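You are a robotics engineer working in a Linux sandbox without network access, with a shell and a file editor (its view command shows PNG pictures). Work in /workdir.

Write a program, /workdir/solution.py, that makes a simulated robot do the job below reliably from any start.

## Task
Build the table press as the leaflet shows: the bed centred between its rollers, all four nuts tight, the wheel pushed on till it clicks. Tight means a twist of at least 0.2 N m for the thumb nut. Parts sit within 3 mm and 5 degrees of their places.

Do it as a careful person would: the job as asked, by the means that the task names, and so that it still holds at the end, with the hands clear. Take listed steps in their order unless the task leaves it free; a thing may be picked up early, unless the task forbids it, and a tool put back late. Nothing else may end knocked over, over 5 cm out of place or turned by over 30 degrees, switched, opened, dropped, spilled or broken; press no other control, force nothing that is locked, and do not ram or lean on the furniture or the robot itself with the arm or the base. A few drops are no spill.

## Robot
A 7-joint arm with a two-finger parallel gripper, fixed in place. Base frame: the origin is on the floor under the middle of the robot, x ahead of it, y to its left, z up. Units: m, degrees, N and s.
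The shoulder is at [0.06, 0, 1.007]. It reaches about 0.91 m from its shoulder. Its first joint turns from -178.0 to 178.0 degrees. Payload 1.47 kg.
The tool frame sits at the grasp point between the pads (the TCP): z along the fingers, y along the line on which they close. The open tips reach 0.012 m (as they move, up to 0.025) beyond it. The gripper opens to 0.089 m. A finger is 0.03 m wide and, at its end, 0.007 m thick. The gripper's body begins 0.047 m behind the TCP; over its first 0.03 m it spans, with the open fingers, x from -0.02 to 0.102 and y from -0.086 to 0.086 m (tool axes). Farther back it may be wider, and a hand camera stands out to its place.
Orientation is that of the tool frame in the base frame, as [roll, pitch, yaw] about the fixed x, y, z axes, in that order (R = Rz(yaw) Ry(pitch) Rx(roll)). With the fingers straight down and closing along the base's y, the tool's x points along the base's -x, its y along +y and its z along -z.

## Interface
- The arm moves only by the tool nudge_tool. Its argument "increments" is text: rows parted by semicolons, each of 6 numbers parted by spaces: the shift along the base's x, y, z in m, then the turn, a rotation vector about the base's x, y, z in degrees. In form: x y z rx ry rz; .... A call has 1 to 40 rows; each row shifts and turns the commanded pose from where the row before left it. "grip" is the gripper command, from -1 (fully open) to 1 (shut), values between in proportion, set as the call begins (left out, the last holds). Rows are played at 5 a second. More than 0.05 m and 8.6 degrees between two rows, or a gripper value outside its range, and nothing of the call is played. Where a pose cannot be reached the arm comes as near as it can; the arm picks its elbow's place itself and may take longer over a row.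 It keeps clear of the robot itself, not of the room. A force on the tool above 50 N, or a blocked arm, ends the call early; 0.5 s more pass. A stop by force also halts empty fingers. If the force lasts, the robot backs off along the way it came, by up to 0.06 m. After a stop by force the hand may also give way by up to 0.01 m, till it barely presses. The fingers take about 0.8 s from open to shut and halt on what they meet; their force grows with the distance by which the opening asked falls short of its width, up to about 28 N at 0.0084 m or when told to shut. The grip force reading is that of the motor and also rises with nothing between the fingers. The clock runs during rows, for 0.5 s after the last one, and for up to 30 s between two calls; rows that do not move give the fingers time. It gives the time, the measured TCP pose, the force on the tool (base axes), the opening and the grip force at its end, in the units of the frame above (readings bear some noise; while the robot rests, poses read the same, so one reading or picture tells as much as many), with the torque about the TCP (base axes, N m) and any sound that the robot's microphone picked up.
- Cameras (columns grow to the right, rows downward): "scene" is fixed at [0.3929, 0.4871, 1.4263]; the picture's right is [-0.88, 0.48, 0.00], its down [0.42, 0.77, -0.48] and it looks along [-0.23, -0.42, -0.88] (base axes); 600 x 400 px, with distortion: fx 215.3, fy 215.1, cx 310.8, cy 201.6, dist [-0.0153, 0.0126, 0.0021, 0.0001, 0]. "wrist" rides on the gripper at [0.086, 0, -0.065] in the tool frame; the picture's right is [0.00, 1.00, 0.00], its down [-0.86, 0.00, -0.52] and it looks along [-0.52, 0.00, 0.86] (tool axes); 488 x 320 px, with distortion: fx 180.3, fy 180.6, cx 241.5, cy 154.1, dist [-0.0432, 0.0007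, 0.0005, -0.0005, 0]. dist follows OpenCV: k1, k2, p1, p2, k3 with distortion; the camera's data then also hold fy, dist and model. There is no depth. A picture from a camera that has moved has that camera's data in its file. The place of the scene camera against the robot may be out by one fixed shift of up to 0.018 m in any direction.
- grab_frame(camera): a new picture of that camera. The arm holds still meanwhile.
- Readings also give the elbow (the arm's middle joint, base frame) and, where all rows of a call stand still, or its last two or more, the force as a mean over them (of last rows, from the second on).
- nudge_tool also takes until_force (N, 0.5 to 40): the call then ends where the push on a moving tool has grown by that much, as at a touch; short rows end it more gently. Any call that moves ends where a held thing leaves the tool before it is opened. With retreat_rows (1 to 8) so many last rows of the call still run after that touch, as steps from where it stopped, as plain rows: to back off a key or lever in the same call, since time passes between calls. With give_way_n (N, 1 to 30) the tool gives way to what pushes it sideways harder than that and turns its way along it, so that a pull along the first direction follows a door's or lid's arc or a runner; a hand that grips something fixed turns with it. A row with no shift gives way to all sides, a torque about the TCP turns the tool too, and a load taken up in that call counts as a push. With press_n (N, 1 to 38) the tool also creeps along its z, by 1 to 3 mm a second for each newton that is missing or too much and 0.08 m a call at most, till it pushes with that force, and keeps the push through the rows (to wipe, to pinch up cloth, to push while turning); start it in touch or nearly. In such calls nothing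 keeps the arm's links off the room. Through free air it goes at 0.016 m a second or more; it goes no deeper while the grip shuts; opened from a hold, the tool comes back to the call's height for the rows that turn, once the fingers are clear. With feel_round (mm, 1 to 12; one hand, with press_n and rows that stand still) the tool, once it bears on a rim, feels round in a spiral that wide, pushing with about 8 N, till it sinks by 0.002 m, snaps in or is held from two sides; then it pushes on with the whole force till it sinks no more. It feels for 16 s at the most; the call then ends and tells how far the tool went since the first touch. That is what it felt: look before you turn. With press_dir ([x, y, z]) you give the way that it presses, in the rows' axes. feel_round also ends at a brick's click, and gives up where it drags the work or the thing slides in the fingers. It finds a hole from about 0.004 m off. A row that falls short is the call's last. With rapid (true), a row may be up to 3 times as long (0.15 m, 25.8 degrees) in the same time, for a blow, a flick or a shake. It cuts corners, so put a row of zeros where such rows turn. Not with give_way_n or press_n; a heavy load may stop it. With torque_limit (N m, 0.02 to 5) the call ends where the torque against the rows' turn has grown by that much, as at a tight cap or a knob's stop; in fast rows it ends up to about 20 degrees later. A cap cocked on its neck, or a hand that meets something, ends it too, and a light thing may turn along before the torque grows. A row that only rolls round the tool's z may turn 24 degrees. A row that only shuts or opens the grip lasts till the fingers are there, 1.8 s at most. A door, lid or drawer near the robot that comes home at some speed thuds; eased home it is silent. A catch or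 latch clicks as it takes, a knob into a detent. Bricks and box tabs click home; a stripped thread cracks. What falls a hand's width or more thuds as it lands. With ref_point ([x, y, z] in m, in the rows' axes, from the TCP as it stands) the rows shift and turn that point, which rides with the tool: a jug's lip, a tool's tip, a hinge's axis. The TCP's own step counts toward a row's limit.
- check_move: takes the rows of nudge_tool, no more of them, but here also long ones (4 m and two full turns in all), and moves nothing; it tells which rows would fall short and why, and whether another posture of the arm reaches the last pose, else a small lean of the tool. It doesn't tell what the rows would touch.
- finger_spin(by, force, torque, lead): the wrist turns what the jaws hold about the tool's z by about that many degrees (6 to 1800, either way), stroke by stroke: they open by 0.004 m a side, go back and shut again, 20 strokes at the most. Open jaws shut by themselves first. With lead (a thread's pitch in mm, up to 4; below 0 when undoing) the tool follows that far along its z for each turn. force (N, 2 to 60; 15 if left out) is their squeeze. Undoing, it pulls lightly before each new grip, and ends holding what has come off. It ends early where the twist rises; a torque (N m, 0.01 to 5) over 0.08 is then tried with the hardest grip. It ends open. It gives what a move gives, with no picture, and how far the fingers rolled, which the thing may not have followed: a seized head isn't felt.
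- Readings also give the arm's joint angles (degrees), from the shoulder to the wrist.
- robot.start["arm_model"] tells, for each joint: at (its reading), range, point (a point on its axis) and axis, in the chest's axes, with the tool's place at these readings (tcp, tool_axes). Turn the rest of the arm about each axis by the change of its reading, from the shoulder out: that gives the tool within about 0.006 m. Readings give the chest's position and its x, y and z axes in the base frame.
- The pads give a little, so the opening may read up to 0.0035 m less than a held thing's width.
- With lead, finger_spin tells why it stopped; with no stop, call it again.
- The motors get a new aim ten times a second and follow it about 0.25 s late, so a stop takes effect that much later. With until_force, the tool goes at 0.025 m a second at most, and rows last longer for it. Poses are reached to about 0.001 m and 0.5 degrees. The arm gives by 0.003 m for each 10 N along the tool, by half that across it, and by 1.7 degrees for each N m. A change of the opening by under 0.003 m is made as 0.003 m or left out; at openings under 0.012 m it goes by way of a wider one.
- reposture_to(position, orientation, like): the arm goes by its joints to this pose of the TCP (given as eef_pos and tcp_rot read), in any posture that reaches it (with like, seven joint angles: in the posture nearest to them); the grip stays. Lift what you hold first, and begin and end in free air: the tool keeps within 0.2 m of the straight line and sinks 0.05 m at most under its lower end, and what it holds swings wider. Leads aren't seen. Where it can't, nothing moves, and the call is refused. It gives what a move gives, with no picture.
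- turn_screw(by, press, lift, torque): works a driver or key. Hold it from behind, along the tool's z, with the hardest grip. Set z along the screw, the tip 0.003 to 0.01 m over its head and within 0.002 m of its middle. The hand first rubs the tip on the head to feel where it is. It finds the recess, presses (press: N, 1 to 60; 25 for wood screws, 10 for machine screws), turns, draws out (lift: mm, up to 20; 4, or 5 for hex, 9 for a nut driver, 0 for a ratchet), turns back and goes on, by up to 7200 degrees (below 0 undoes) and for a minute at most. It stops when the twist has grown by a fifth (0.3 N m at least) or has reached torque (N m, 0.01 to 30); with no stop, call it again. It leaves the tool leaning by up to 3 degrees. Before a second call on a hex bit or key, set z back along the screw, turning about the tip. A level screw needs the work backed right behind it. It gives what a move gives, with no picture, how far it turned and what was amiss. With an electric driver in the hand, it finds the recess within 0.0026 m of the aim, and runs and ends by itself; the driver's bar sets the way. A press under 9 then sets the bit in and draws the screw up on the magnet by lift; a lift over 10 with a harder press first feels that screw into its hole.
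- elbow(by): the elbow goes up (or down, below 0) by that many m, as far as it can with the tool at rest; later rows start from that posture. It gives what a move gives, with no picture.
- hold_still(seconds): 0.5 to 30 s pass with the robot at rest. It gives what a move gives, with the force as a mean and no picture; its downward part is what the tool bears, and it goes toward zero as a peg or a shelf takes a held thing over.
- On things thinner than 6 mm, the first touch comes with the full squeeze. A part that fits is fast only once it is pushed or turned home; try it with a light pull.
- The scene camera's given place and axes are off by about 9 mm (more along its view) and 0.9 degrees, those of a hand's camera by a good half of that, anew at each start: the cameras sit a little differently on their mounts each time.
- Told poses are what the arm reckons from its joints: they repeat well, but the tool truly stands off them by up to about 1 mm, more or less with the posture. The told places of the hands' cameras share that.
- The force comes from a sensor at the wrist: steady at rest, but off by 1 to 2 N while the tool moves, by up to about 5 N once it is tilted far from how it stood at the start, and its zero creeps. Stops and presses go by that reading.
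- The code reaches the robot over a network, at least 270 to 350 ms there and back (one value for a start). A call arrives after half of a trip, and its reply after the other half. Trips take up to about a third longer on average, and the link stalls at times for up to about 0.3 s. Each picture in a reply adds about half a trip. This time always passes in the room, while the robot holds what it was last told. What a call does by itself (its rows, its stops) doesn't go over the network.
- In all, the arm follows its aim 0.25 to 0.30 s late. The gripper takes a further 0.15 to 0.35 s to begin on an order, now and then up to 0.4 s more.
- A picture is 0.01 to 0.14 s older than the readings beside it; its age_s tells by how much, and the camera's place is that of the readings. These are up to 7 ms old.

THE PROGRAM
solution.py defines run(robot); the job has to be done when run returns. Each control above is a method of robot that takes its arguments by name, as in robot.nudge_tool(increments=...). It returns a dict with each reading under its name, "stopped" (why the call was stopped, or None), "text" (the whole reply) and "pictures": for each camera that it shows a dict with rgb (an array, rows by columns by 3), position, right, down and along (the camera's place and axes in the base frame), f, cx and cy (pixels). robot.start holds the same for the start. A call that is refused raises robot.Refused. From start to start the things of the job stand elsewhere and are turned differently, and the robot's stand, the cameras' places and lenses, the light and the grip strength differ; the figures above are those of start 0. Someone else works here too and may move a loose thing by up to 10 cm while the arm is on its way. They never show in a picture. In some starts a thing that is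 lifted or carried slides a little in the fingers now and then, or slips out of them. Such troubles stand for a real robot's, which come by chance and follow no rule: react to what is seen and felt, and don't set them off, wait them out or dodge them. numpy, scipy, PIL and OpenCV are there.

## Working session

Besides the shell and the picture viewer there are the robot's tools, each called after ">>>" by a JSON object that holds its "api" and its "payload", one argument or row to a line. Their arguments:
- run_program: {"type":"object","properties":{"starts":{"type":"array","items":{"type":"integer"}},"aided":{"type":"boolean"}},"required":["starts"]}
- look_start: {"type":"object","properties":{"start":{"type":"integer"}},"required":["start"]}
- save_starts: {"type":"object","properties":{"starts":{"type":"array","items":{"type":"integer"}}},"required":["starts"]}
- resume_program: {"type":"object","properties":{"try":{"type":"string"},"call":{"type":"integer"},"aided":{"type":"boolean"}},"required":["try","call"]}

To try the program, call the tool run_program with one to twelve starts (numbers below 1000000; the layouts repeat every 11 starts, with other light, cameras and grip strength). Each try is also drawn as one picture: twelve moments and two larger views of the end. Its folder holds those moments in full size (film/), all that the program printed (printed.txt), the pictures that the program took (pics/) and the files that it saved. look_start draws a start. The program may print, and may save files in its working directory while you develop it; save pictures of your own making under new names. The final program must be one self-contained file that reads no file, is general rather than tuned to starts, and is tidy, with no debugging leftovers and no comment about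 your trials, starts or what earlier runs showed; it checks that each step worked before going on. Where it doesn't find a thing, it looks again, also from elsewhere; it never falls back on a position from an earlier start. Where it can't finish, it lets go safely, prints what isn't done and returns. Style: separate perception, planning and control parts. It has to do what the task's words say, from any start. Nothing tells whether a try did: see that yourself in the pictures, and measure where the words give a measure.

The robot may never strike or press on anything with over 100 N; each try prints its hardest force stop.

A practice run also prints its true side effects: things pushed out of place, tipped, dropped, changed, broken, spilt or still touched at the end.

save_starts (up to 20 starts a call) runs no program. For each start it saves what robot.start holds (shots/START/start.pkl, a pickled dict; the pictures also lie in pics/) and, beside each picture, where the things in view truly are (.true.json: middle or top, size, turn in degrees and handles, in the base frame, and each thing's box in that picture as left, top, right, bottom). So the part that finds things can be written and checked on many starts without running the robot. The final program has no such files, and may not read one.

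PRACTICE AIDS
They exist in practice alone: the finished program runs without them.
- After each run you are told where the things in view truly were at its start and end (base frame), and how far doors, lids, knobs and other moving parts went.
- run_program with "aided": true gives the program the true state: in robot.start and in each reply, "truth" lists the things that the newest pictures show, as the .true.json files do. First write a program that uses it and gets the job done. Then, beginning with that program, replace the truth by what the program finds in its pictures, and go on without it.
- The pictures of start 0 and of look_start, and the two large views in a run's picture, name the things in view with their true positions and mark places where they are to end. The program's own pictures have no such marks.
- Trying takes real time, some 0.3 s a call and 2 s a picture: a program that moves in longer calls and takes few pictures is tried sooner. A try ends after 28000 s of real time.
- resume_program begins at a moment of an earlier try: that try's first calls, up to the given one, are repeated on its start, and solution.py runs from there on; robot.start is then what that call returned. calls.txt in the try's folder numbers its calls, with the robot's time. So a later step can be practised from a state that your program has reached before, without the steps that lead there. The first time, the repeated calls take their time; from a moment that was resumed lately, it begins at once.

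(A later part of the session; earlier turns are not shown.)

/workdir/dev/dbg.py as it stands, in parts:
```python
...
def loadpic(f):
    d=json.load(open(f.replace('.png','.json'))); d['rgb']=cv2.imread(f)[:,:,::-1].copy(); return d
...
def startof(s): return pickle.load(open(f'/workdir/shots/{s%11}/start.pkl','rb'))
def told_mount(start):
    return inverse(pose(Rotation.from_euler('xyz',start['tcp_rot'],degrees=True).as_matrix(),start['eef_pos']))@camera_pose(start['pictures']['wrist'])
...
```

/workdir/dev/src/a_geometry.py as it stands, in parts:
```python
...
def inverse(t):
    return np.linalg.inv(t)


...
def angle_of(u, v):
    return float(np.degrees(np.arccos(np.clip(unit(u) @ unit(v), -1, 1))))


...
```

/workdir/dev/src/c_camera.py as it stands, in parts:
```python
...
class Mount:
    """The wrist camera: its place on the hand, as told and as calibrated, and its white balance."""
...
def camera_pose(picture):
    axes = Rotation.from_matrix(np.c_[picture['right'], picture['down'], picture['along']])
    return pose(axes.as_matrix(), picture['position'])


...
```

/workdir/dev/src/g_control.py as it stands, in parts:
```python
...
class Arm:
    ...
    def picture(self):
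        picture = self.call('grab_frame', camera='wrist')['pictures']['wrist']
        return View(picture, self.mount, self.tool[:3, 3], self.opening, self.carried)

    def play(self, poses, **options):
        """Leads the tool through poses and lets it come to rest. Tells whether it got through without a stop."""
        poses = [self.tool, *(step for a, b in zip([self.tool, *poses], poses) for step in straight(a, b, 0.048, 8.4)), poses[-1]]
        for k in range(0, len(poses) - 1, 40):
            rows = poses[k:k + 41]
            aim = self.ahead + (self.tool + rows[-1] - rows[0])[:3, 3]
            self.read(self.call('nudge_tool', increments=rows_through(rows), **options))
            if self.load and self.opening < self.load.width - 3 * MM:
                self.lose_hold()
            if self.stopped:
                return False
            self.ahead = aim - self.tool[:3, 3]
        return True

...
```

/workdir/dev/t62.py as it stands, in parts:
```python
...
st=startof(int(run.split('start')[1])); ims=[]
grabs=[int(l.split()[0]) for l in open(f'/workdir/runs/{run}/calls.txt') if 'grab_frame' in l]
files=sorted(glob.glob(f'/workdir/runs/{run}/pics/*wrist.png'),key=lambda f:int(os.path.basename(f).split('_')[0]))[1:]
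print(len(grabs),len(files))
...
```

View /workdir/pics/a.png

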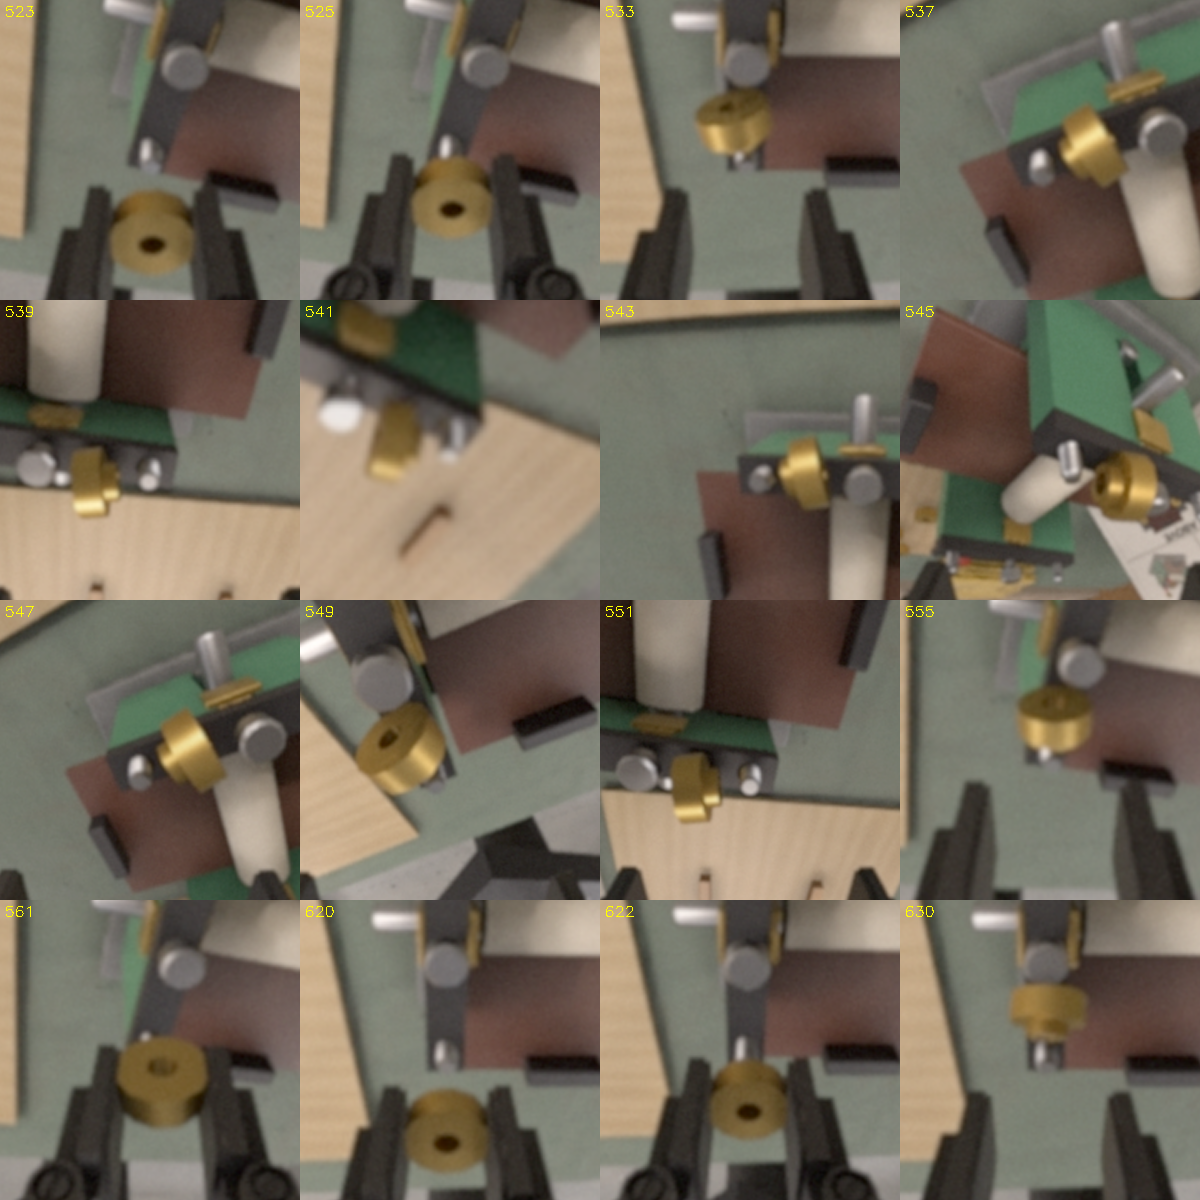

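```bash
cd /workdir/dev; cat env.py; grep -n "NUT" src/b_parts.py src/f_plan.py; sed -n '/^NUT/,/^WHEEL/p' src/b_parts.py; sed -n '/^class Seat/,$p' src/b_parts.py
```

```text
import glob,os
os.environ.setdefault('OMP_NUM_THREADS','1'); os.environ.setdefault('OPENBLAS_NUM_THREADS','1')
for f in sorted(glob.glob('/workdir/dev/src/*.py'))+['/workdir/dev/dbg.py']: exec(compile(open(f).read(),f,'exec'))
cv2.setNumThreads(1)
NAMES={'press base':BASE,'side frame':FRAME,'bare roller':BARE_ROLLER,'felted roller':FELTED_ROLLER,'press bed':BED,'bearing block':BLOCK,'bridge bar':BAR,'thumb nut':NUT,'star wheel':WHEEL,'roller board':BOARD,'frame board':BOARD,'press leaflet':LEAFLET}
def oldview(p,m,w=WIDEST): return View(p,m,(camera_pose(p)@inverse(m.told))[:3,3],w)
def survey_set(s):
    m=Mount(told_mount(startof(s))); V=[oldview(loadpic(f),m) for f in wristfiles(f'009_start{s}')]
    return m,V,[t for t in json.load(open(f'/workdir/runs/009_start{s}/truth.json')) if t['name'] in NAMES]
PARTS={p.name:p for p in NAMES.values()}
def room_of(s):
    m,V,th=survey_set(s); m.place,m.neutral,bench,L=pickle.load(open(f'/workdir/dev/room{s}.pkl','rb'))
    K=Room(V[1:10]); K.things=[Thing(PARTS[n],T) for n,T in L]; return m,V,th,K
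ALLP = [LEAFLET, BASE, BOARD, BED, FRAME, WHEEL, FELTED_ROLLER, BARE_ROLLER, BAR, NUT, BLOCK]
def part_of(k): return ALLP[k] if isinstance(k,int) else Part('clutter',Shape([box(*(np.array(k[:2])*2e3),(0,70))],spacing=20),{})
class Run:
    def __init__(s,name):
        s.dir=(glob.glob(f'/workdir/runs/{name}') or glob.glob(f'/workdir/runs/{name}*'))[0]; s.meta,s.events=pickle.load(open(s.dir+'/views.pkl','rb'))
        s.files=sorted(glob.glob(s.dir+'/pics/*wrist.png'),key=lambda f:int(os.path.basename(f).split('_')[0]))[-len(s.meta):]
    def view(s,i,mount=None):
        d=s.meta[i]
        if mount is None: mount=Mount(d['mount'][0]); mount.place=d['mount'][1].copy(); mount.neutral=d['mount'][2]
        v=View(loadpic(s.files[i]),mount,d['pos'],d['opening'],ALLP[d['load'][0]].shape.solids.at(d['load'][1]) if d['load'] else Solids()); v.index=i; return v
    def room(s,i):
        K=Room.__new__(Room); K.clutter=Solids(); K.things=[Thing(part_of(k),T,c) for k,T,c in s.meta[i]['things']]
        st=sorted(glob.glob(s.dir+'/state*.pkl'))
        if st: K.cells,K.bare,cl=pickle.load(open(st[0],'rb'))['room']; K.inland=inland(K.bare); K.clutter=Solids(**cl) if isinstance(cl,dict) else Solids()
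        return K
    def show(s,idx,kinds=None,size=380,cols=4):
        ims=[]
        for i in idx:
            es=[e for e in s.events if i in e[1] and (not kinds or e[0] in kinds)]
            order={'held':0,'refine':1,'rec':0,'still':0,'follow':2}; es.sort(key=lambda e:order[e[0]])
            items=[(ALLP[k].shape,T) for e in es for k,T in e[2]] or [(BASE.shape,shift(9,9,9))]
            ims.append(overlay(s.view(i),items,size,label=f'v{i} '+(es[0][0] if es else '')))
        sheet(ims,cols=min(cols,len(ims)))
def arm_of(s):
    st=startof(s); return Kinematics(st['arm_model'],pose(np.transpose(st['chest axes']),st['chest position']),pose(Rotation.from_euler('xyz',st['tcp_rot'],degrees=True).as_matrix(),st['eef_pos']),np.sign(st['pictures']['scene']['position'][1]))
def true_room(s):
    m,V,th,K=room_of(s); K.things=[x for x in K.things if x.part not in (BLOCK,NUT)]
    for t in th:
        if t['name']=='bearing block': K.things.append(Thing(BLOCK,shift(t['centre'])@turn(Z,t['yaw'])@turn(X,t['tilt'])@shift(0,0,-0.011)))
        if t['name']=='thumb nut': K.things.append(Thing(NUT,shift(t['centre'])@shift(0,0,-0.007)))
    return m,K
def built(K,n):
    P=Press(K.all(BASE)[0])
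    for seat in SEATS[:n]:
        x=min((t for t in K.all(seat.part) if t not in P.things),key=lambda t:np.linalg.norm(t.middle-P.base.middle)); x.pose=P.target(seat); P.fitted[seat]=x
    return P
def tinfo(arm,t):
    if t is None: return 'NONE'
    q,a=arm.solve([t.source@t.grasp,t.target@t.grasp])
    return 'c%.1f w%.0f %s lean %.0f/%.0f j4 %.0f/%.0f j5 %.0f/%.0f j6 %.0f/%.0f j7 %.0f/%.0f'%(t.cost,t.hold.width*1e3,(carry(t.grasp,[0,0,tip_reach(t.hold.width)])*1e3).round().astype(int),*[angle_of((T@t.grasp)[:3,2],-Z) for T in (t.source,t.target)],*q[:,3:].T.ravel())
def state(run,k):
    R=Run(run); s=pickle.load(open(R.dir+'/state%d.pkl'%k,'rb')); arm=Kinematics.__new__(Kinematics); vars(arm).update(s['model'])
    K=Room.__new__(Room); K.cells,K.bare,cl=s['room']; K.inland=inland(K.bare); K.clutter=Solids(**cl) if isinstance(cl,dict) else Solids(); K.things=[Thing(part_of(k),T,c) for k,T,c in s['things']]
    P=Press(K.all(BASE)[0]); P.fitted={SEATS[k]:K.things[i] for k,i in s['fitted'].items()}; m=Mount(np.eye(4)); vars(m).update(s['mount']); return R,arm,K,P,m
src/b_parts.py:118:BASE, FRAME, BED, BLOCK, BAR, NUT, WHEEL = _base(), _frame(), _bed(), _block(), _bar(), _nut(), _wheel()
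src/b_parts.py:127:       ((BAR,), 2), ((NUT, BLOCK), 6)]
src/b_parts.py:161:            *(Seat(NUT, at(x, y, 116), {13: (X, Y)}) for x, y in STUDS),
src/f_plan.py:420:    return Station(poses, press.way(seat) * (seat.entry + 0.007), others, True, seat.part is NUT)
class Seat:
    """Where a part belongs. It comes in against `way`, and passes each rim at some height above the seat."""
    part: Part
    place: np.ndarray
    rims: dict                  # height: the directions in which the part may miss the gap there
    carriers: tuple = ()        # the seats of the parts that carry it, if not the base
    way: np.ndarray = field(default_factory=Z.copy)

    @property
    def entry(self):
        return max(self.rims) * MM


def _seats():
    def at(*place):
        return shift(np.array(place) * MM)

    frames = tuple(Seat(FRAME, at(66 * s, 0, 16) @ turn(Z, 90 + 90 * s), {113: (X, Y)}) for s in (-1, 1))
    return [*frames,
            Seat(BARE_ROLLER, at(0, 0, 38), {78: (X,), 72: (Y,)}, frames),
            Seat(BED, at(0, 0, 54), {75: (X,), 52: (X,)}, frames),
            Seat(FELTED_ROLLER, at(0, 0, 76), {40: (X,), 34: (Y,)}, frames),
            *(Seat(BLOCK, at(66 * s, 0, 83), {23: (Y,), 17.8: (X,)}, (frame,)) for s, frame in zip((-1, 1), frames)),
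            *(Seat(BAR, at(66 * s, 0, 106), {23: (X, Y)}) for s in (-1, 1)),
            *(Seat(NUT, at(x, y, 116), {13: (X, Y)}) for x, y in STUDS),
            Seat(WHEEL, at(80, 0, 76) @ turn(Y, 90), {18: (Y, Z)}, frames[1:], X)]


SEATS = _seats()
BED_SEAT = next(seat for seat in SEATS if seat.part is BED)


# ---- the hand, in the tool's frame (mm) ----

WIDEST = 0.0889
PADS = 0.015 * Z        # about where the fingertips hold things


def tip_reach(opening):
    """How far the fingertips reach beyond the grasp point; the fingers swing on links."""
    return np.sqrt(0.055 ** 2 - (opening / 2 - 0.009) ** 2) - 0.0299


def fingers(opening):
    tip, inner = tip_reach(opening) / MM, opening / 2 / MM
    knee = 53 - 9 * (opening / WIDEST) ** 2
    steps = [(30, 0, 7, -14, 0), (30, 0, 10, -39, -14), (36, 4, 20, -75, -39),
             (20, 20, 32, -75, -48), (20, 30, knee - 9, -110, -55), (20, 30, knee, -100, -62)]
    return joined(box(wide, (s * (inner + a), s * (inner + b)), (tip + top, tip + end))
                  for wide, a, b, top, end in steps for s in SIDES)


@functools.lru_cache(None)
def hand(opening):
    """The fingers, the links, the body, the camera on its stalk and the wrist."""
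    return joined([fingers(opening), box(42, 104, (-77, -47)), box(66, 104, (-110, -77)), box(78, 108, (-180, -110)),
                   box((-60, -30), 40, (-122, -76)), box((70, 112), 30, (-108, -58)), box((35, 85), 10, (-135, -85)),
                   box(84, 84, (-290, -180))])


@functools.lru_cache(None)
def hand_in_view(opening):
    return (fingers(opening) + box(40, 104, (-100, -47))).grown(1.2 * MM)
```

```bash
cd /workdir/dev; cat src/b_parts.py | sed -n 1,140p
```

```text
# ---- the parts, as measured (mm) ----

BENCH_HEIGHT = 0.740
BOARD_HEIGHT = 0.748
BENCH = box(4000, 4000, (-200, 0)).at(shift(0, 0, BENCH_HEIGHT))
SIDES = (1, -1)
STUDS = [(66 * sx, 42 * sy) for sx in SIDES for sy in SIDES]
ONE_WAY = (pose(),)
HALF_TURN = (pose(), turn(Z, 180))
QUARTER_TURNS = tuple(turn(Z, a) for a in range(0, 360, 90))


@dataclass(eq=False)
class Part:
    """A kind of part."""
    name: str
    shape: Shape
    swatches: dict                  # its colours, the chief one first, and where it shows them
    alike: tuple = HALF_TURN        # turns that leave it as it was
    ups: tuple = (Z,)               # its own directions that point up when it lies still
    round_about: object = None      # an axis about which its turn doesn't matter
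    holds: list = field(default_factory=list)
    weight: float = 0.1             # kg, roughly
    usual_ups: int = 1              # how many of the ups need no fall to come about
    heights: tuple = (BENCH_HEIGHT, BOARD_HEIGHT)   # at which its underside may lie

    @property
    def colour(self):
        return next(iter(self.swatches))


@dataclass(eq=False)
class Hold:
    """Where the pads can close on a part: along `axis`, on a patch of faces `width` apart."""
    axis: np.ndarray
    width: float
    patch: Solids
    cost: float = 0.0
    exact: bool = True              # or else the part may swivel as the pads close


def _base():
    plate = box(168.6, 149.2, (1, 14.8))
    label = box(70, (-69.5, -57), (14.7, 16.2))
    studs = [rod((x, y, 14), (x, y, 129), 7.6) for x, y in STUDS]
    swatches = {'grey': box(168, 149, (14, 16)), 'label': label}
    return Part('base', Shape([plate, label, *studs], spacing=3), swatches, ONE_WAY, heights=(BENCH_HEIGHT,))


def _frame():
    cheeks = [box(16, (7.5 * s, 53.8 * s), (0, 89.6)) for s in SIDES]
    ledges = [box((7.5, 18.7), (21 * s, 53 * s), (28, 37.6)) for s in SIDES]
    holes = [rod((0, 42 * s, 0), (0, 42 * s, 89.6), 9) for s in SIDES]
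    holds = [Hold(X, 16 * MM, joined(cheeks))]
    holds += [Hold(Y, 46.5 * MM, box(16, (7.5 * s, 54 * s), (45, 90)), 2) for s in SIDES]
    return Part('side frame', Shape([*cheeks, box(16, 15.1, (0, 14.4)), *ledges], holes, 2.5),
                {'green': joined(cheeks)}, ONE_WAY, ups=(Z, X, -X, Y, -Y), holds=holds, weight=0.5)


def _roller(name, colour, right_end, alike):
    body = rod((-50.2, 0, 0), (50.2, 0, 0), 31.9)
    solids = [body, rod((-56, 0, 0), (56, 0, 0), 20.7), rod((-77, 0, 0), (right_end, 0, 0), 13.8)]
    swatches = {colour: body, 'steel': rod((80, 0, 0), (96, 0, 0), 13)} if right_end > 80 else {colour: body}
    return Part(name, Shape(solids), swatches, alike, round_about=X, holds=[Hold(Y, 32 * MM, box(34, 32, 2))], weight=0.7)


def _bed():
    plate = box(111.7, 189.5, (0, 5.7))
    handles = [box(42.6, (82.9 * s, 93.6 * s), (5, 23.2)) for s in SIDES]
    holds = [Hold(Y, 12 * MM, box(44, (82.3 * s, 94.3 * s), (6, 24))) for s in SIDES]
    return Part('bed', Shape([plate, *handles], spacing=3), {'brown': box(111, 180, (4, 5.7))}, holds=holds, weight=0.3,
                heights=(BENCH_HEIGHT, BOARD_HEIGHT, BOARD_HEIGHT + 12 * MM))


def _block():
    solids = [box(16.5, 13.7, (0, 21.6))] + [box((8.5 * s, 11.3 * s), 21.6, (5.2, 21.6)) for s in SIDES]
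    holds = [Hold(X, 23 * MM, box(23, 22, (5, 22))), Hold(Y, 22 * MM, box(23, 22, (5, 22)))]
    for yaw in (15, 30, 45, 60, 75, -15, -30, -45, -60, -75):
        axis = turn(Z, yaw)[:3, 0]
        holds.append(Hold(axis, np.abs(axis) @ [23, 22, 0] * MM, box(3, 3, (5, 22)), 2, exact=False))
    return Part('bearing block', Shape(solids, spacing=1.2), {'brass': joined(solids)}, ups=(Z, Y, X, -Z), holds=holds,
                usual_ups=4)


def _bar():
    body = box(16, 108, (0, 9.8))
    solids = [body, rod((0, 0, 9), (0, 0, 18), 5.9), rod((0, 0, 17.1), (0, 0, 25), 14.8)]
    holes = [rod((0, 42 * s, 0), (0, 42 * s, 9.8), 9.1) for s in SIDES]
    holds = [Hold(X, 16 * MM, box(16, 108, (0, 10))), Hold(Y, 15 * MM, box(3, 15, (17, 26)), 2),
             Hold(Z, 26 * MM, box(11, 11, (0, 26)), exact=False),
             Hold(Z, 10 * MM, joined(box(16, (14 * s, 34 * s), (0, 10)) for s in SIDES), 4)]
    return Part('bridge bar', Shape(solids, holes, 1.5), {'black': body}, ups=(Z, X), holds=holds, usual_ups=2)


def _nut():
    body = rod((0, 0, 4.5), (0, 0, 14.6), 26.4)
    shape = Shape([body, rod((0, 0, 0), (0, 0, 5), 16)], [rod((0, 0, 0), (0, 0, 14.6), 8.1)], 1.2)
    return Part('thumb nut', shape, {'brass': body}, ONE_WAY, (Z, -Z, X), Z, [Hold(Y, 26.3 * MM, box(7, 26, (4.5, 14.6)))])


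def _wheel():
    hub = rod((0, 0, 0), (0, 0, 33), 27.7)
    ends = [(34 * sx, 34 * sy, 8) for sx in SIDES for sy in SIDES]
    knobs = [ball(end, 15) for end in ends]
    solids = [hub, *knobs] + [rod((0, 0, 8), end, 6.8) for end in ends]
    holds = [Hold(axis, 28 * MM, box(*(4 + 24 * axis[:2]), (2, 33))) for axis in (X, Y)]
    return Part('star wheel', Shape(solids, spacing=1.5), {'red': hub, 'black': joined(knobs)}, QUARTER_TURNS, (Z, -Z),
                holds=holds, weight=0.2)


def _leaflet():
    sheet, margin = (box(420, 2, (0, top)).at(turn(X, -29)) for top in (303, 30))
    return Part('leaflet', Shape([sheet], spacing=8), {'white': margin}, ONE_WAY, heights=(BENCH_HEIGHT,))


BASE, FRAME, BED, BLOCK, BAR, NUT, WHEEL = _base(), _frame(), _bed(), _block(), _bar(), _nut(), _wheel()
BARE_ROLLER = _roller('bare roller', 'steel', 77, HALF_TURN)
FELTED_ROLLER = _roller('felted roller', 'felt', 97.2, ONE_WAY)
BOARD = Part('board', Shape([box(270, 310, (0, 8))], spacing=8), {'wood': box(270, 310, (7, 8))}, heights=(BENCH_HEIGHT,))
LEAFLET = _leaflet()

# What belongs on the bench, and how many; those that are easiest to tell come first.
LANDMARKS = [((LEAFLET,), 1), ((BASE,), 1)]
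KIT = [*LANDMARKS, ((BOARD,), 2), ((BED,), 1), ((FRAME,), 2), ((WHEEL,), 1), ((FELTED_ROLLER,), 1), ((BARE_ROLLER,), 1),
       ((BAR,), 2), ((NUT, BLOCK), 6)]


def look_alikes(part):
    return next(parts for parts, _ in KIT if part in parts)


# ---- the leaflet's steps, in the base's frame (mm) ----

@dataclass(eq=False)
class Seat:
    """Where a part belongs. It comes in against `way`, and passes each rim at some height above the seat."""
    part: Part
    place: np.ndarray
```

```bash
cd /workdir/dev; cat > t65.py <<'EOF'
from env import *
import sys
run=sys.argv[1]; calls=[int(c) for c in sys.argv[2].split(',')]
st=startof(int(run.split('start')[1]))
grabs=[int(l.split()[0]) for l in open(f'/workdir/runs/{run}/calls.txt') if 'grab_frame' in l]
files=sorted(glob.glob(f'/workdir/runs/{run}/pics/*wrist.png'),key=lambda f:int(os.path.basename(f).split('_')[0]))[1:]
m=Mount(told_mount(st))
for c in calls:
    p=loadpic(files[grabs.index(c)]); T=camera_pose(p)@inverse(m.told)
    print(c,os.path.basename(files[grabs.index(c)]),(T[:3,3]*1e3).round(1),'z',T[:3,2].round(3),'lean %.1f'%angle_of(T[:3,2],-Z),'x',T[:3,0].round(2))
EOF
python3 t65.py 034_start57 507,513,519,523,525,533,555,561,611,617,620,622,630,653,659; sed -n 660,1200p ../runs/034_start57/calls.txt | awk '{print $1,$2,$4}' | sed 's/nudge_tool/n/;s/grab_frame/PIC/' | tr '\n' ';' | cut -c1-6000; cat dbg.py
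```

```text
507 563_wrist.png [711.1 260.9 801.5] z [ 0.168 -0.382 -0.909] lean 24.7 x [-0.37  0.83 -0.42]
513 570_wrist.png [698.6 284.7 827.4] z [-0.003 -0.002 -1.   ] lean 0.2 x [ 0.46 -0.89  0.  ]
519 576_wrist.png [698.1 285.1 807.3] z [-0.004  0.007 -1.   ] lean 0.4 x [ 0.46 -0.89 -0.01]
523 580_wrist.png [443.3 448.1 921.8] z [ 0.001 -0.    -1.   ] lean 0.1 x [0.56 0.83 0.  ]
525 582_wrist.png [445.  450.4 910.2] z [ 0.025  0.039 -0.999] lean 2.6 x [0.56 0.83 0.05]
533 590_wrist.png [443.4 448.5 923.5] z [ 0.007  0.004 -1.   ] lean 0.4 x [0.75 0.66 0.01]
555 613_wrist.png [445.9 462.2 934.6] z [ 0.077 -0.067 -0.995] lean 5.9 x [ 0.58  0.81 -0.01]
561 619_wrist.png [448.9 459.5 914.8] z [ 0.078 -0.065 -0.995] lean 5.8 x [ 0.58  0.82 -0.01]
611 671_wrist.png [424.2 244.6 818.1] z [-0.006 -0.004 -1.   ] lean 0.4 x [ 0.74 -0.67 -0.  ]
617 677_wrist.png [423.7 244.8 799.5] z [-0.    -0.002 -1.   ] lean 0.1 x [ 0.74 -0.67  0.  ]
620 681_wrist.png [443.6 448.2 922.6] z [ 0.005  0.003 -1.   ] lean 0.3 x [0.76 0.66 0.01]
622 683_wrist.png [446.4 449.9 909.7] z [-0.005 -0.007 -1.   ] lean 0.5 x [ 0.75  0.66 -0.01]
630 691_wrist.png [444.1 447.7 924.3] z [-0.003 -0.006 -1.   ] lean 0.4 x [ 0.76  0.66 -0.01]
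653 715_wrist.png [485.7 465.1 932. ] z [-0.277  0.027 -0.961] lean 16.1 x [ 0.83  0.52 -0.22]
659 721_wrist.png [473.3 467.6 914.2] z [-0.268  0.03  -0.963] lean 15.6 x [ 0.83  0.52 -0.21]
660 2253.5 n;661 2255.0 n;662 2258.1 n;663 2261.6 n;664 2265.6 n;665 2267.5 n;666 2268.0 PIC;667 2276.3 n;668 2276.7 PIC;669 2280.8 n;670 2281.2 PIC;671 2285.7 n;672 2286.1 PIC;673 2291.9 n;674 2292.4 PIC;675 2296.9 n;676 2297.3 PIC;677 2324.6 n;678 2326.5 n;679 2331.6 n;680 2333.1 n;681 2333.5 PIC;682 2335.6 n;683 2339.7 n;684 2341.2 n;685 2342.9 n;686 2345.7 n;687 2346.1 PIC;688 2358.2 n;689 2366.6 n;690 2368.3 n;691 2373.8 n;692 2375.3 n;693 2378.6 n;694 2381.4 n;695 2385.6 n;696 2387.7 reposture_to;697 2395.1 n;698 2397.0 n;699 2397.6 PIC;700 2403.7 n;701 2404.2 PIC;702 2409.5 n;703 2409.9 PIC;704 2415.4 n;705 2415.8 PIC;706 2434.9 n;707 2439.7 n;708 2440.1 PIC;709 2442.2 n;710 2446.4 n;711 2448.0 n;712 2449.7 n;713 2452.4 n;714 2452.8 PIC;715 2462.9 n;716 2470.0 n;717 2471.7 n;718 2476.6 n;719 2478.1 n;720 2481.2 n;721 2487.3 n;722 2489.6 n;723 2490.0 PIC;724 2494.6 n;725 2494.9 PIC;726 2498.3 n;727 2498.6 PIC;728 2501.7 n;729 2508.7 n;730 2514.2 n;731 2514.6 PIC;732 2534.8 n;733 2543.0 n;734 2543.4 PIC;735 2545.5 n;736 2549.8 n;737 2551.5 n;738 2553.2 n;739 2556.0 n;740 2556.4 PIC;741 2571.4 n;742 2573.6 n;743 2574.0 PIC;744 2577.0 n;745 2577.4 PIC;746 2579.6 n;747 2581.2 n;748 2584.2 n;749 2586.1 n;750 2587.6 n;751 2590.7 n;752 2592.2 n;753 2594.0 n;754 2594.4 PIC;755 2597.8 n;756 2602.5 n;757 2604.5 n;758 2604.8 PIC;759 2613.2 n;760 2613.6 PIC;761 2616.6 n;762 2616.9 PIC;763 2625.4 n;764 2625.8 PIC;765 2629.8 n;766 2630.2 PIC;767 2634.8 n;768 2635.1 PIC;769 2640.8 n;770 2641.2 PIC;771 2645.7 n;772 2646.2 PIC;773 2678.3 n;774 2680.4 n;775 2685.9 n;776 2686.3 PIC;777 2688.4 n;778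 2692.7 n;779 2694.4 n;780 2696.1 n;781 2698.8 n;782 2699.2 PIC;783 2711.8 n;784 2719.7 n;785 2721.5 n;786 2726.5 n;787 2728.0 n;788 2731.2 n;789 2734.5 n;790 2736.4 n;791 2736.8 PIC;792 2739.9 n;793 2743.2 n;794 2748.3 n;795 2748.8 PIC;796 2756.1 n;797 2756.5 PIC;798 2761.8 n;799 2762.2 PIC;800 2784.5 n;801 2787.2 n;802 2796.2 n;803 2797.6 n;804 2803.5 n;805 2804.0 PIC;806 2806.2 n;807 2810.3 n;808 2812.0 n;809 2813.7 n;810 2816.4 n;811 2816.8 PIC;812 2826.3 n;813 2830.2 n;814 2832.1 n;815 2837.0 n;816 2838.6 n;817 2841.8 n;818 2844.8 n;819 2849.4 n;820 2855.6 n;821 2857.4 n;822 2857.9 PIC;823 2860.7 n;824 2867.6 n;825 2873.5 n;826 2873.9 PIC;827 2877.4 n;828 2877.8 PIC;829 2882.3 n;830 2882.7 PIC;831 2902.6 n;832 2907.0 n;833 2907.4 PIC;834 2909.5 n;835 2913.6 n;836 2915.4 n;837 2917.1 n;838 2919.8 n;839 2920.2 PIC;840 2935.2 n;841 2937.3 n;842 2937.7 PIC;843 2940.6 n;844 2941.0 PIC;845 2942.9 n;846 2944.6 n;847 2947.9 n;848 2949.5 n;849 2952.8 n;850 2954.4 n;851 2955.9 n;852 2956.4 PIC;853 2959.7 n;854 2964.4 n;855 2966.2 n;856 2966.5 PIC;857 2974.9 n;858 2975.3 PIC;859 2978.4 n;860 2978.8 PIC;861 2987.2 n;862 2989.2 reposture_to;863 2991.9 n;864 2992.4 PIC;865 2996.5 n;866 2996.9 PIC;867 3001.4 n;868 3001.8 PIC;869 3007.6 n;870 3008.0 PIC;871 3012.5 n;872 3012.8 PIC;873 3044.7 n;874 3046.7 n;875 3052.4 n;876 3052.8 PIC;877 3054.9 n;878 3059.2 n;879 3060.7 n;880 3062.4 n;881 3065.1 n;882 3065.5 PIC;883 3078.5 n;884 3085.9 n;885 3087.6 n;886 3093.1 n;887 3094.8 n;888 3098.1 n;889 3101.3 n;890 3105.3 n;891 3111.2 n;892 3113.2 n;893 3113.6 PIC;894 3119.8 n;895 3120.2 PIC;896 3125.6 n;897 3126.0 PIC;898 3131.5 n;899 3132.0 PIC;900 3164.2 n;901 3171.2 n;902 3171.7 PIC;903 3173.7 n;904 3178.1 n;905 3179.6 n;906 3181.2 n;907 3183.9 n;908 3184.3 PIC;909 3194.3 n;910 3196.7 n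;911 3198.5 n;912 3203.7 n;913 3205.2 n;914 3208.3 n;915 3212.2 n;916 3214.3 n;917 3214.7 PIC;918 3219.9 n;919 3220.3 PIC;920 3225.7 n;921 3226.1 PIC;922 3232.2 n;923 3232.6 PIC;924 3253.4 n;925 3256.2 n;926 3262.0 n;927 3268.0 n;928 3268.3 PIC;929 3270.5 n;930 3274.6 n;931 3276.3 n;932 3278.1 n;933 3280.8 n;934 3281.2 PIC;935 3292.6 n;936 3301.6 n;937 3303.4 n;938 3305.2 n;939 3310.2 n;940 3311.7 n;941 3315.1 n;942 3318.0 n;943 3322.6 n;944 3328.8 n;945 3330.7 n;946 3331.1 PIC;947 3333.9 n;948 3340.9 n;949 3346.8 n;950 3347.2 PIC;951 3350.5 n;952 3350.8 PIC;953 3355.4 n;954 3355.8 PIC;955 3375.7 n;956 3380.1 n;957 3380.4 PIC;958 3382.7 n;959 3386.8 n;960 3388.6 n;961 3390.3 n;962 3393.0 n;963 3393.4 PIC;964 3408.4 n;965 3410.6 n;966 3410.9 PIC;967 3413.8 n;968 3414.3 PIC;969 3416.5 n;970 3418.2 n;971 3421.2 n;972 3422.7 n;973 3425.9 n;974 3427.2 n;975 3429.0 n;976 3429.5 PIC;977 3432.8 n;978 3437.4 n;979 3439.3 n;980 3439.7 PIC;981 3448.1 n;982 3448.4 PIC;983 3451.6 n;984 3451.9 PIC;985 3460.3 n;986 3462.4 reposture_to;987 3465.1 n;988 3465.5 PIC;989 3469.5 n;990 3469.9 PIC;991 3474.5 n;992 3474.9 PIC;993 3480.7 n;994 3481.1 PIC;995 3485.7 n;996 3486.1 PIC;997 3517.9 n;998 3519.9 n;999 3525.1 n;1000 3525.4 PIC;1001 3527.5 n;1002 3531.7 n;1003 3533.4 n;1004 3535.2 n;1005 3538.0 n;1006 3538.4 PIC;1007 3555.2 n;1008 3560.0 n;1009 3561.8 n;1010 3567.1 n;1011 3568.7 n;1012 3572.1 n;1013 3575.9 n;1014 3577.9 n;1015 3578.4 PIC;1016 3583.6 n;1017 3584.0 PIC;1018 3589.3 n;1019 3589.8 PIC;1020 3595.9 n;1021 3596.3 PIC;1022 3617.4 n;1023 3620.1 n;1024 3625.8 n;1025 3631.6 n;1026 3632.0 PIC;1027 3634.1 n;1028 3638.4 n;1029 3640.3 n;1030 3642.0 n;1031 3644.8 n;1032 3645.2 PIC;1033 3656.7 n;1034 3665.8 n;1035 3667.9 n;1036 3669.7 n;1037 3674.6 n;1038 3676.1 n;1039 3679.4 n;1040 3682.3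 n;1041 3687.0 n;1042 3693.1 n;1043 3695.0 n;1044 3695.4 PIC;1045 3698.2 n;1046 3705.2 n;1047 3711.0 n;1048 3711.4 PIC;1049 3714.8 n;1050 3715.1 PIC;1051 3719.8 n;1052 3720.2 PIC;1053 3740.0 n;1054 3743.8 n;1055 3744.1 PIC;1056 3746.2 n;1057 3750.5 n;1058 3752.2 n;1059 3754.0 n;1060 3756.7 n;1061 3757.1 PIC;1062 3772.2 n;1063 3774.3 n;1064 3774.8 PIC;1065 3777.8 n;1066 3778.1 PIC;1067 3780.0 n;1068 3781.7 n;1069 3784.9 n;1070 3786.4 n;1071 3789.5 n;1072 3790.9 n;1073 3792.6 n;1074 3793.0 PIC;1075 3796.2 n;1076 3800.9 n;1077 3803.0 n;1078 3803.4 PIC;1079 3811.8 n;1080 3812.2 PIC;1081 3815.2 n;1082 3815.7 PIC;1083 3824.0 n;1084 3824.4 PIC;1085 3828.4 n;1086 3829.0 PIC;1087 3833.5 n;1088 3833.9 PIC;1089 3839.7 n;1090 3840.1 PIC;1091 3844.7 n;1092 3845.1 PIC;1093 3877.3 n;1094 38
import glob,json,sys,os,time,pickle
np.set_printoptions(precision=4,suppress=True,linewidth=170)
def loadpic(f):
    d=json.load(open(f.replace('.png','.json'))); d['rgb']=cv2.imread(f)[:,:,::-1].copy(); return d
def wristfiles(run): return sorted(glob.glob(glob.glob(f'/workdir/runs/{run}')[0]+'/pics/*wrist.png'))
def startof(s): return pickle.load(open(f'/workdir/shots/{s%11}/start.pkl','rb'))
def told_mount(start):
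    return inverse(pose(Rotation.from_euler('xyz',start['tcp_rot'],degrees=True).as_matrix(),start['eef_pos']))@camera_pose(start['pictures']['wrist'])
def overlay(view,items,size=400,focus=None,label=''):
    pts=[]
    for shape,T in items:
        p=shape.seen_lines(carry(inverse(T),view.eye))[0]; pts.append(view.project(carry(T,p)))
    u=pts[0] if focus is None else focus; u=u[view.inside(u,0)]
    if len(u)==0: u=np.array([[0,0],[487,319.]])
    c=(u.min(0)+u.max(0))/2; w=(u.max(0)-u.min(0)).max()*1.15+12; s=size/w
    M=np.array([[s,0,size/2-s*c[0]],[0,s,size/2-s*c[1]]])
    im=cv2.warpAffine((255*(view.rgb/255)**0.7).astype(np.uint8)[:,:,::-1],M,(size,size),flags=cv2.INTER_CUBIC)
    for k,u in enumerate(pts):
        for q in u@M[:,:2].T+M[:,2]:
            if np.abs(q).max()<2000: cv2.circle(im,(int(q[0]*8),int(q[1]*8)),8,[(255,0,255),(255,255,0),(0,255,255)][min(k,2)],-1,cv2.LINE_AA,3)
    cv2.putText(im,label,(4,16),0,0.5,(0,255,255),1); return im
def sheet(ims,name='a',cols=4):
    ims=list(ims)
    while len(ims)%cols: ims.append(ims[0]*0)
    cv2.imwrite(f'/workdir/pics/{name}.png',np.vstack([np.hstack(ims[i:i+cols]) for i in range(0,len(ims),cols)]))
```

```bash
cd /workdir/dev; grep -n "BACK_OFF =" src/*; for s in 58 60 55; do n=$(grep -m1 finger_spin ../runs/034_start$s/calls.txt | awk '{print $1}'); echo "== $s $n"; sed -n "$((n-22)),$((n+8))p" ../runs/034_start$s/calls.txt | awk '{print $1,$2,$4}' | sed 's/nudge_tool/n/;s/grab_frame/PIC/' | tr '\n' ';'; echo; c=$(sed -n "$((n-26)),$((n))p" ../runs/034_start$s/calls.txt | grep grab | awk '{print $1}' | tr '\n' ',' | sed 's/,$//'); python3 t65.py 034_start$s $c; done
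```

```text
src/f_plan.py:10:BACK_OFF = 0.05                             # from where the hand goes straight in to a grasp
== 58 456
434 1376.1 PIC;435 1381.8 n;436 1382.1 PIC;437 1387.8 n;438 1388.1 PIC;439 1393.6 n;440 1402.5 n;441 1402.8 PIC;442 1404.8 n;443 1409.1 n;444 1410.8 n;445 1412.4 n;446 1415.1 n;447 1415.4 PIC;448 1429.3 n;449 1442.4 n;450 1442.7 PIC;451 1445.7 n;452 1446.0 PIC;453 1447.8 n;454 1449.5 n;455 1452.6 n;456 1516.5 finger_spin;457 1579.1 finger_spin;458 1615.7 finger_spin;459 1618.9 n;460 1622.5 n;461 1624.6 n;462 1624.9 PIC;463 1633.2 n;464 1633.5 PIC;
431 481_wrist.png [488.1 363.  955.8] z [-0.004  0.003 -1.   ] lean 0.3 x [-0.67  0.75  0.  ]
434 484_wrist.png [630.4 142.4 807.3] z [ 0.112 -0.409 -0.906] lean 25.1 x [ 0.27  0.89 -0.37]
436 486_wrist.png [605.8 170.4 796.4] z [ 0.002  0.001 -1.   ] lean 0.1 x [ 0.97 -0.25  0.  ]
438 489_wrist.png [658.1 181.2 806.6] z [-0.112  0.404 -0.908] lean 24.8 x [-0.27 -0.89 -0.36]
441 492_wrist.png [643.5 160.5 826.3] z [-0.003 -0.005 -1.   ] lean 0.3 x [ 0.52  0.85 -0.01]
447 498_wrist.png [642.9 160.5 806. ] z [ 0.004 -0.003 -1.   ] lean 0.3 x [ 0.52  0.85 -0.  ]
450 501_wrist.png [437.9 381.4 920.1] z [ 0.005 -0.002 -1.   ] lean 0.3 x [ 1.   -0.03  0.01]
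452 503_wrist.png [438.1 381.5 904. ] z [ 0.005 -0.003 -1.   ] lean 0.3 x [ 1.   -0.03  0.01]
== 60 542
520 1602.5 PIC;521 1607.0 n;522 1607.3 PIC;523 1612.9 n;524 1613.3 PIC;525 1618.2 n;526 1623.1 n;527 1623.5 PIC;528 1625.6 n;529 1629.9 n;530 1631.3 n;531 1633.0 n;532 1635.7 n;533 1636.1 PIC;534 1649.0 n;535 1653.0 n;536 1653.3 PIC;537 1656.6 n;538 1656.9 PIC;539 1658.8 n;540 1660.4 n;541 1663.2 n;542 1729.0 finger_spin;543 1790.8 finger_spin;544 1816.3 finger_spin;545 1819.6 n;546 1822.7 n;547 1824.5 n;548 1824.9 PIC;549 1833.2 n;550 1833.5 PIC;
517 573_wrist.png [398.1 364.5 957.5] z [-0.002  0.003 -1.   ] lean 0.2 x [ 0.72 -0.69 -0.  ]
520 576_wrist.png [561.4 267.7 798.5] z [ 0.007  0.002 -1.   ] lean 0.4 x [ 0.41 -0.91  0.  ]
522 578_wrist.png [551.6 244.9 805.8] z [-0.318 -0.14  -0.938] lean 20.3 x [ 0.95 -0.13 -0.3 ]
524 580_wrist.png [569.  194.8 798.1] z [-0.003  0.002 -1.   ] lean 0.2 x [0.1  0.99 0.  ]
527 583_wrist.png [574.3 231.6 826.5] z [-0.     0.002 -1.   ] lean 0.1 x [ 0.99  0.14 -0.  ]
533 589_wrist.png [573.5 231.9 806.8] z [-0.001  0.002 -1.   ] lean 0.1 x [ 0.99  0.14 -0.  ]
536 592_wrist.png [429.2 319.6 919.8] z [ 0.002  0.002 -1.   ] lean 0.2 x [-0.61  0.79 -0.  ]
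538 594_wrist.png [430.2 319.  903.9] z [ 0.004  0.002 -1.   ] lean 0.2 x [-0.61  0.79 -0.  ]
== 55 444
422 1384.2 PIC;423 1388.7 n;424 1389.2 PIC;425 1393.8 n;426 1394.2 PIC;427 1399.3 n;428 1402.4 n;429 1402.8 PIC;430 1404.9 n;431 1409.4 n;432 1411.0 n;433 1412.7 n;434 1415.4 n;435 1415.8 PIC;436 1430.5 n;437 1433.2 n;438 1433.5 PIC;439 1436.9 n;440 1437.4 PIC;441 1439.4 n;442 1441.2 n;443 1444.1 n;444 1508.7 finger_spin;445 1571.6 finger_spin;446 1597.9 finger_spin;447 1601.0 n;448 1605.4 n;449 1607.3 n;450 1607.8 PIC;451 1616.2 n;452 1616.6 PIC;
419 471_wrist.png [472.7 399.  954.3] z [ 0.005  0.003 -1.   ] lean 0.3 x [ 0.96 -0.28  0.  ]
422 474_wrist.png [522.4 242.  794.8] z [ 0.002 -0.008 -1.   ] lean 0.4 x [ 0.82 -0.57  0.01]
424 476_wrist.png [536.6 215.9 803.5] z [-0.312 -0.146 -0.939] lean 20.2 x [ 0.85  0.39 -0.34]
426 478_wrist.png [543.9 211.4 804.8] z [ 0.168 -0.382 -0.909] lean 24.7 x [ 0.13  0.92 -0.36]
429 481_wrist.png [551.3 226.8 827.3] z [ 0.005 -0.007 -1.   ] lean 0.5 x [ 0.45  0.89 -0.  ]
435 488_wrist.png [551.3 225.9 807.2] z [-0.004  0.001 -1.   ] lean 0.3 x [ 0.45  0.89 -0.  ]
438 491_wrist.png [487.5 444.6 921.3] z [-0.001  0.001 -1.   ] lean 0.1 x [0.18 0.98 0.  ]
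440 493_wrist.png [487.3 443.9 904.1] z [ 0.006 -0.    -1.   ] lean 0.3 x [0.17 0.99 0.  ]
```

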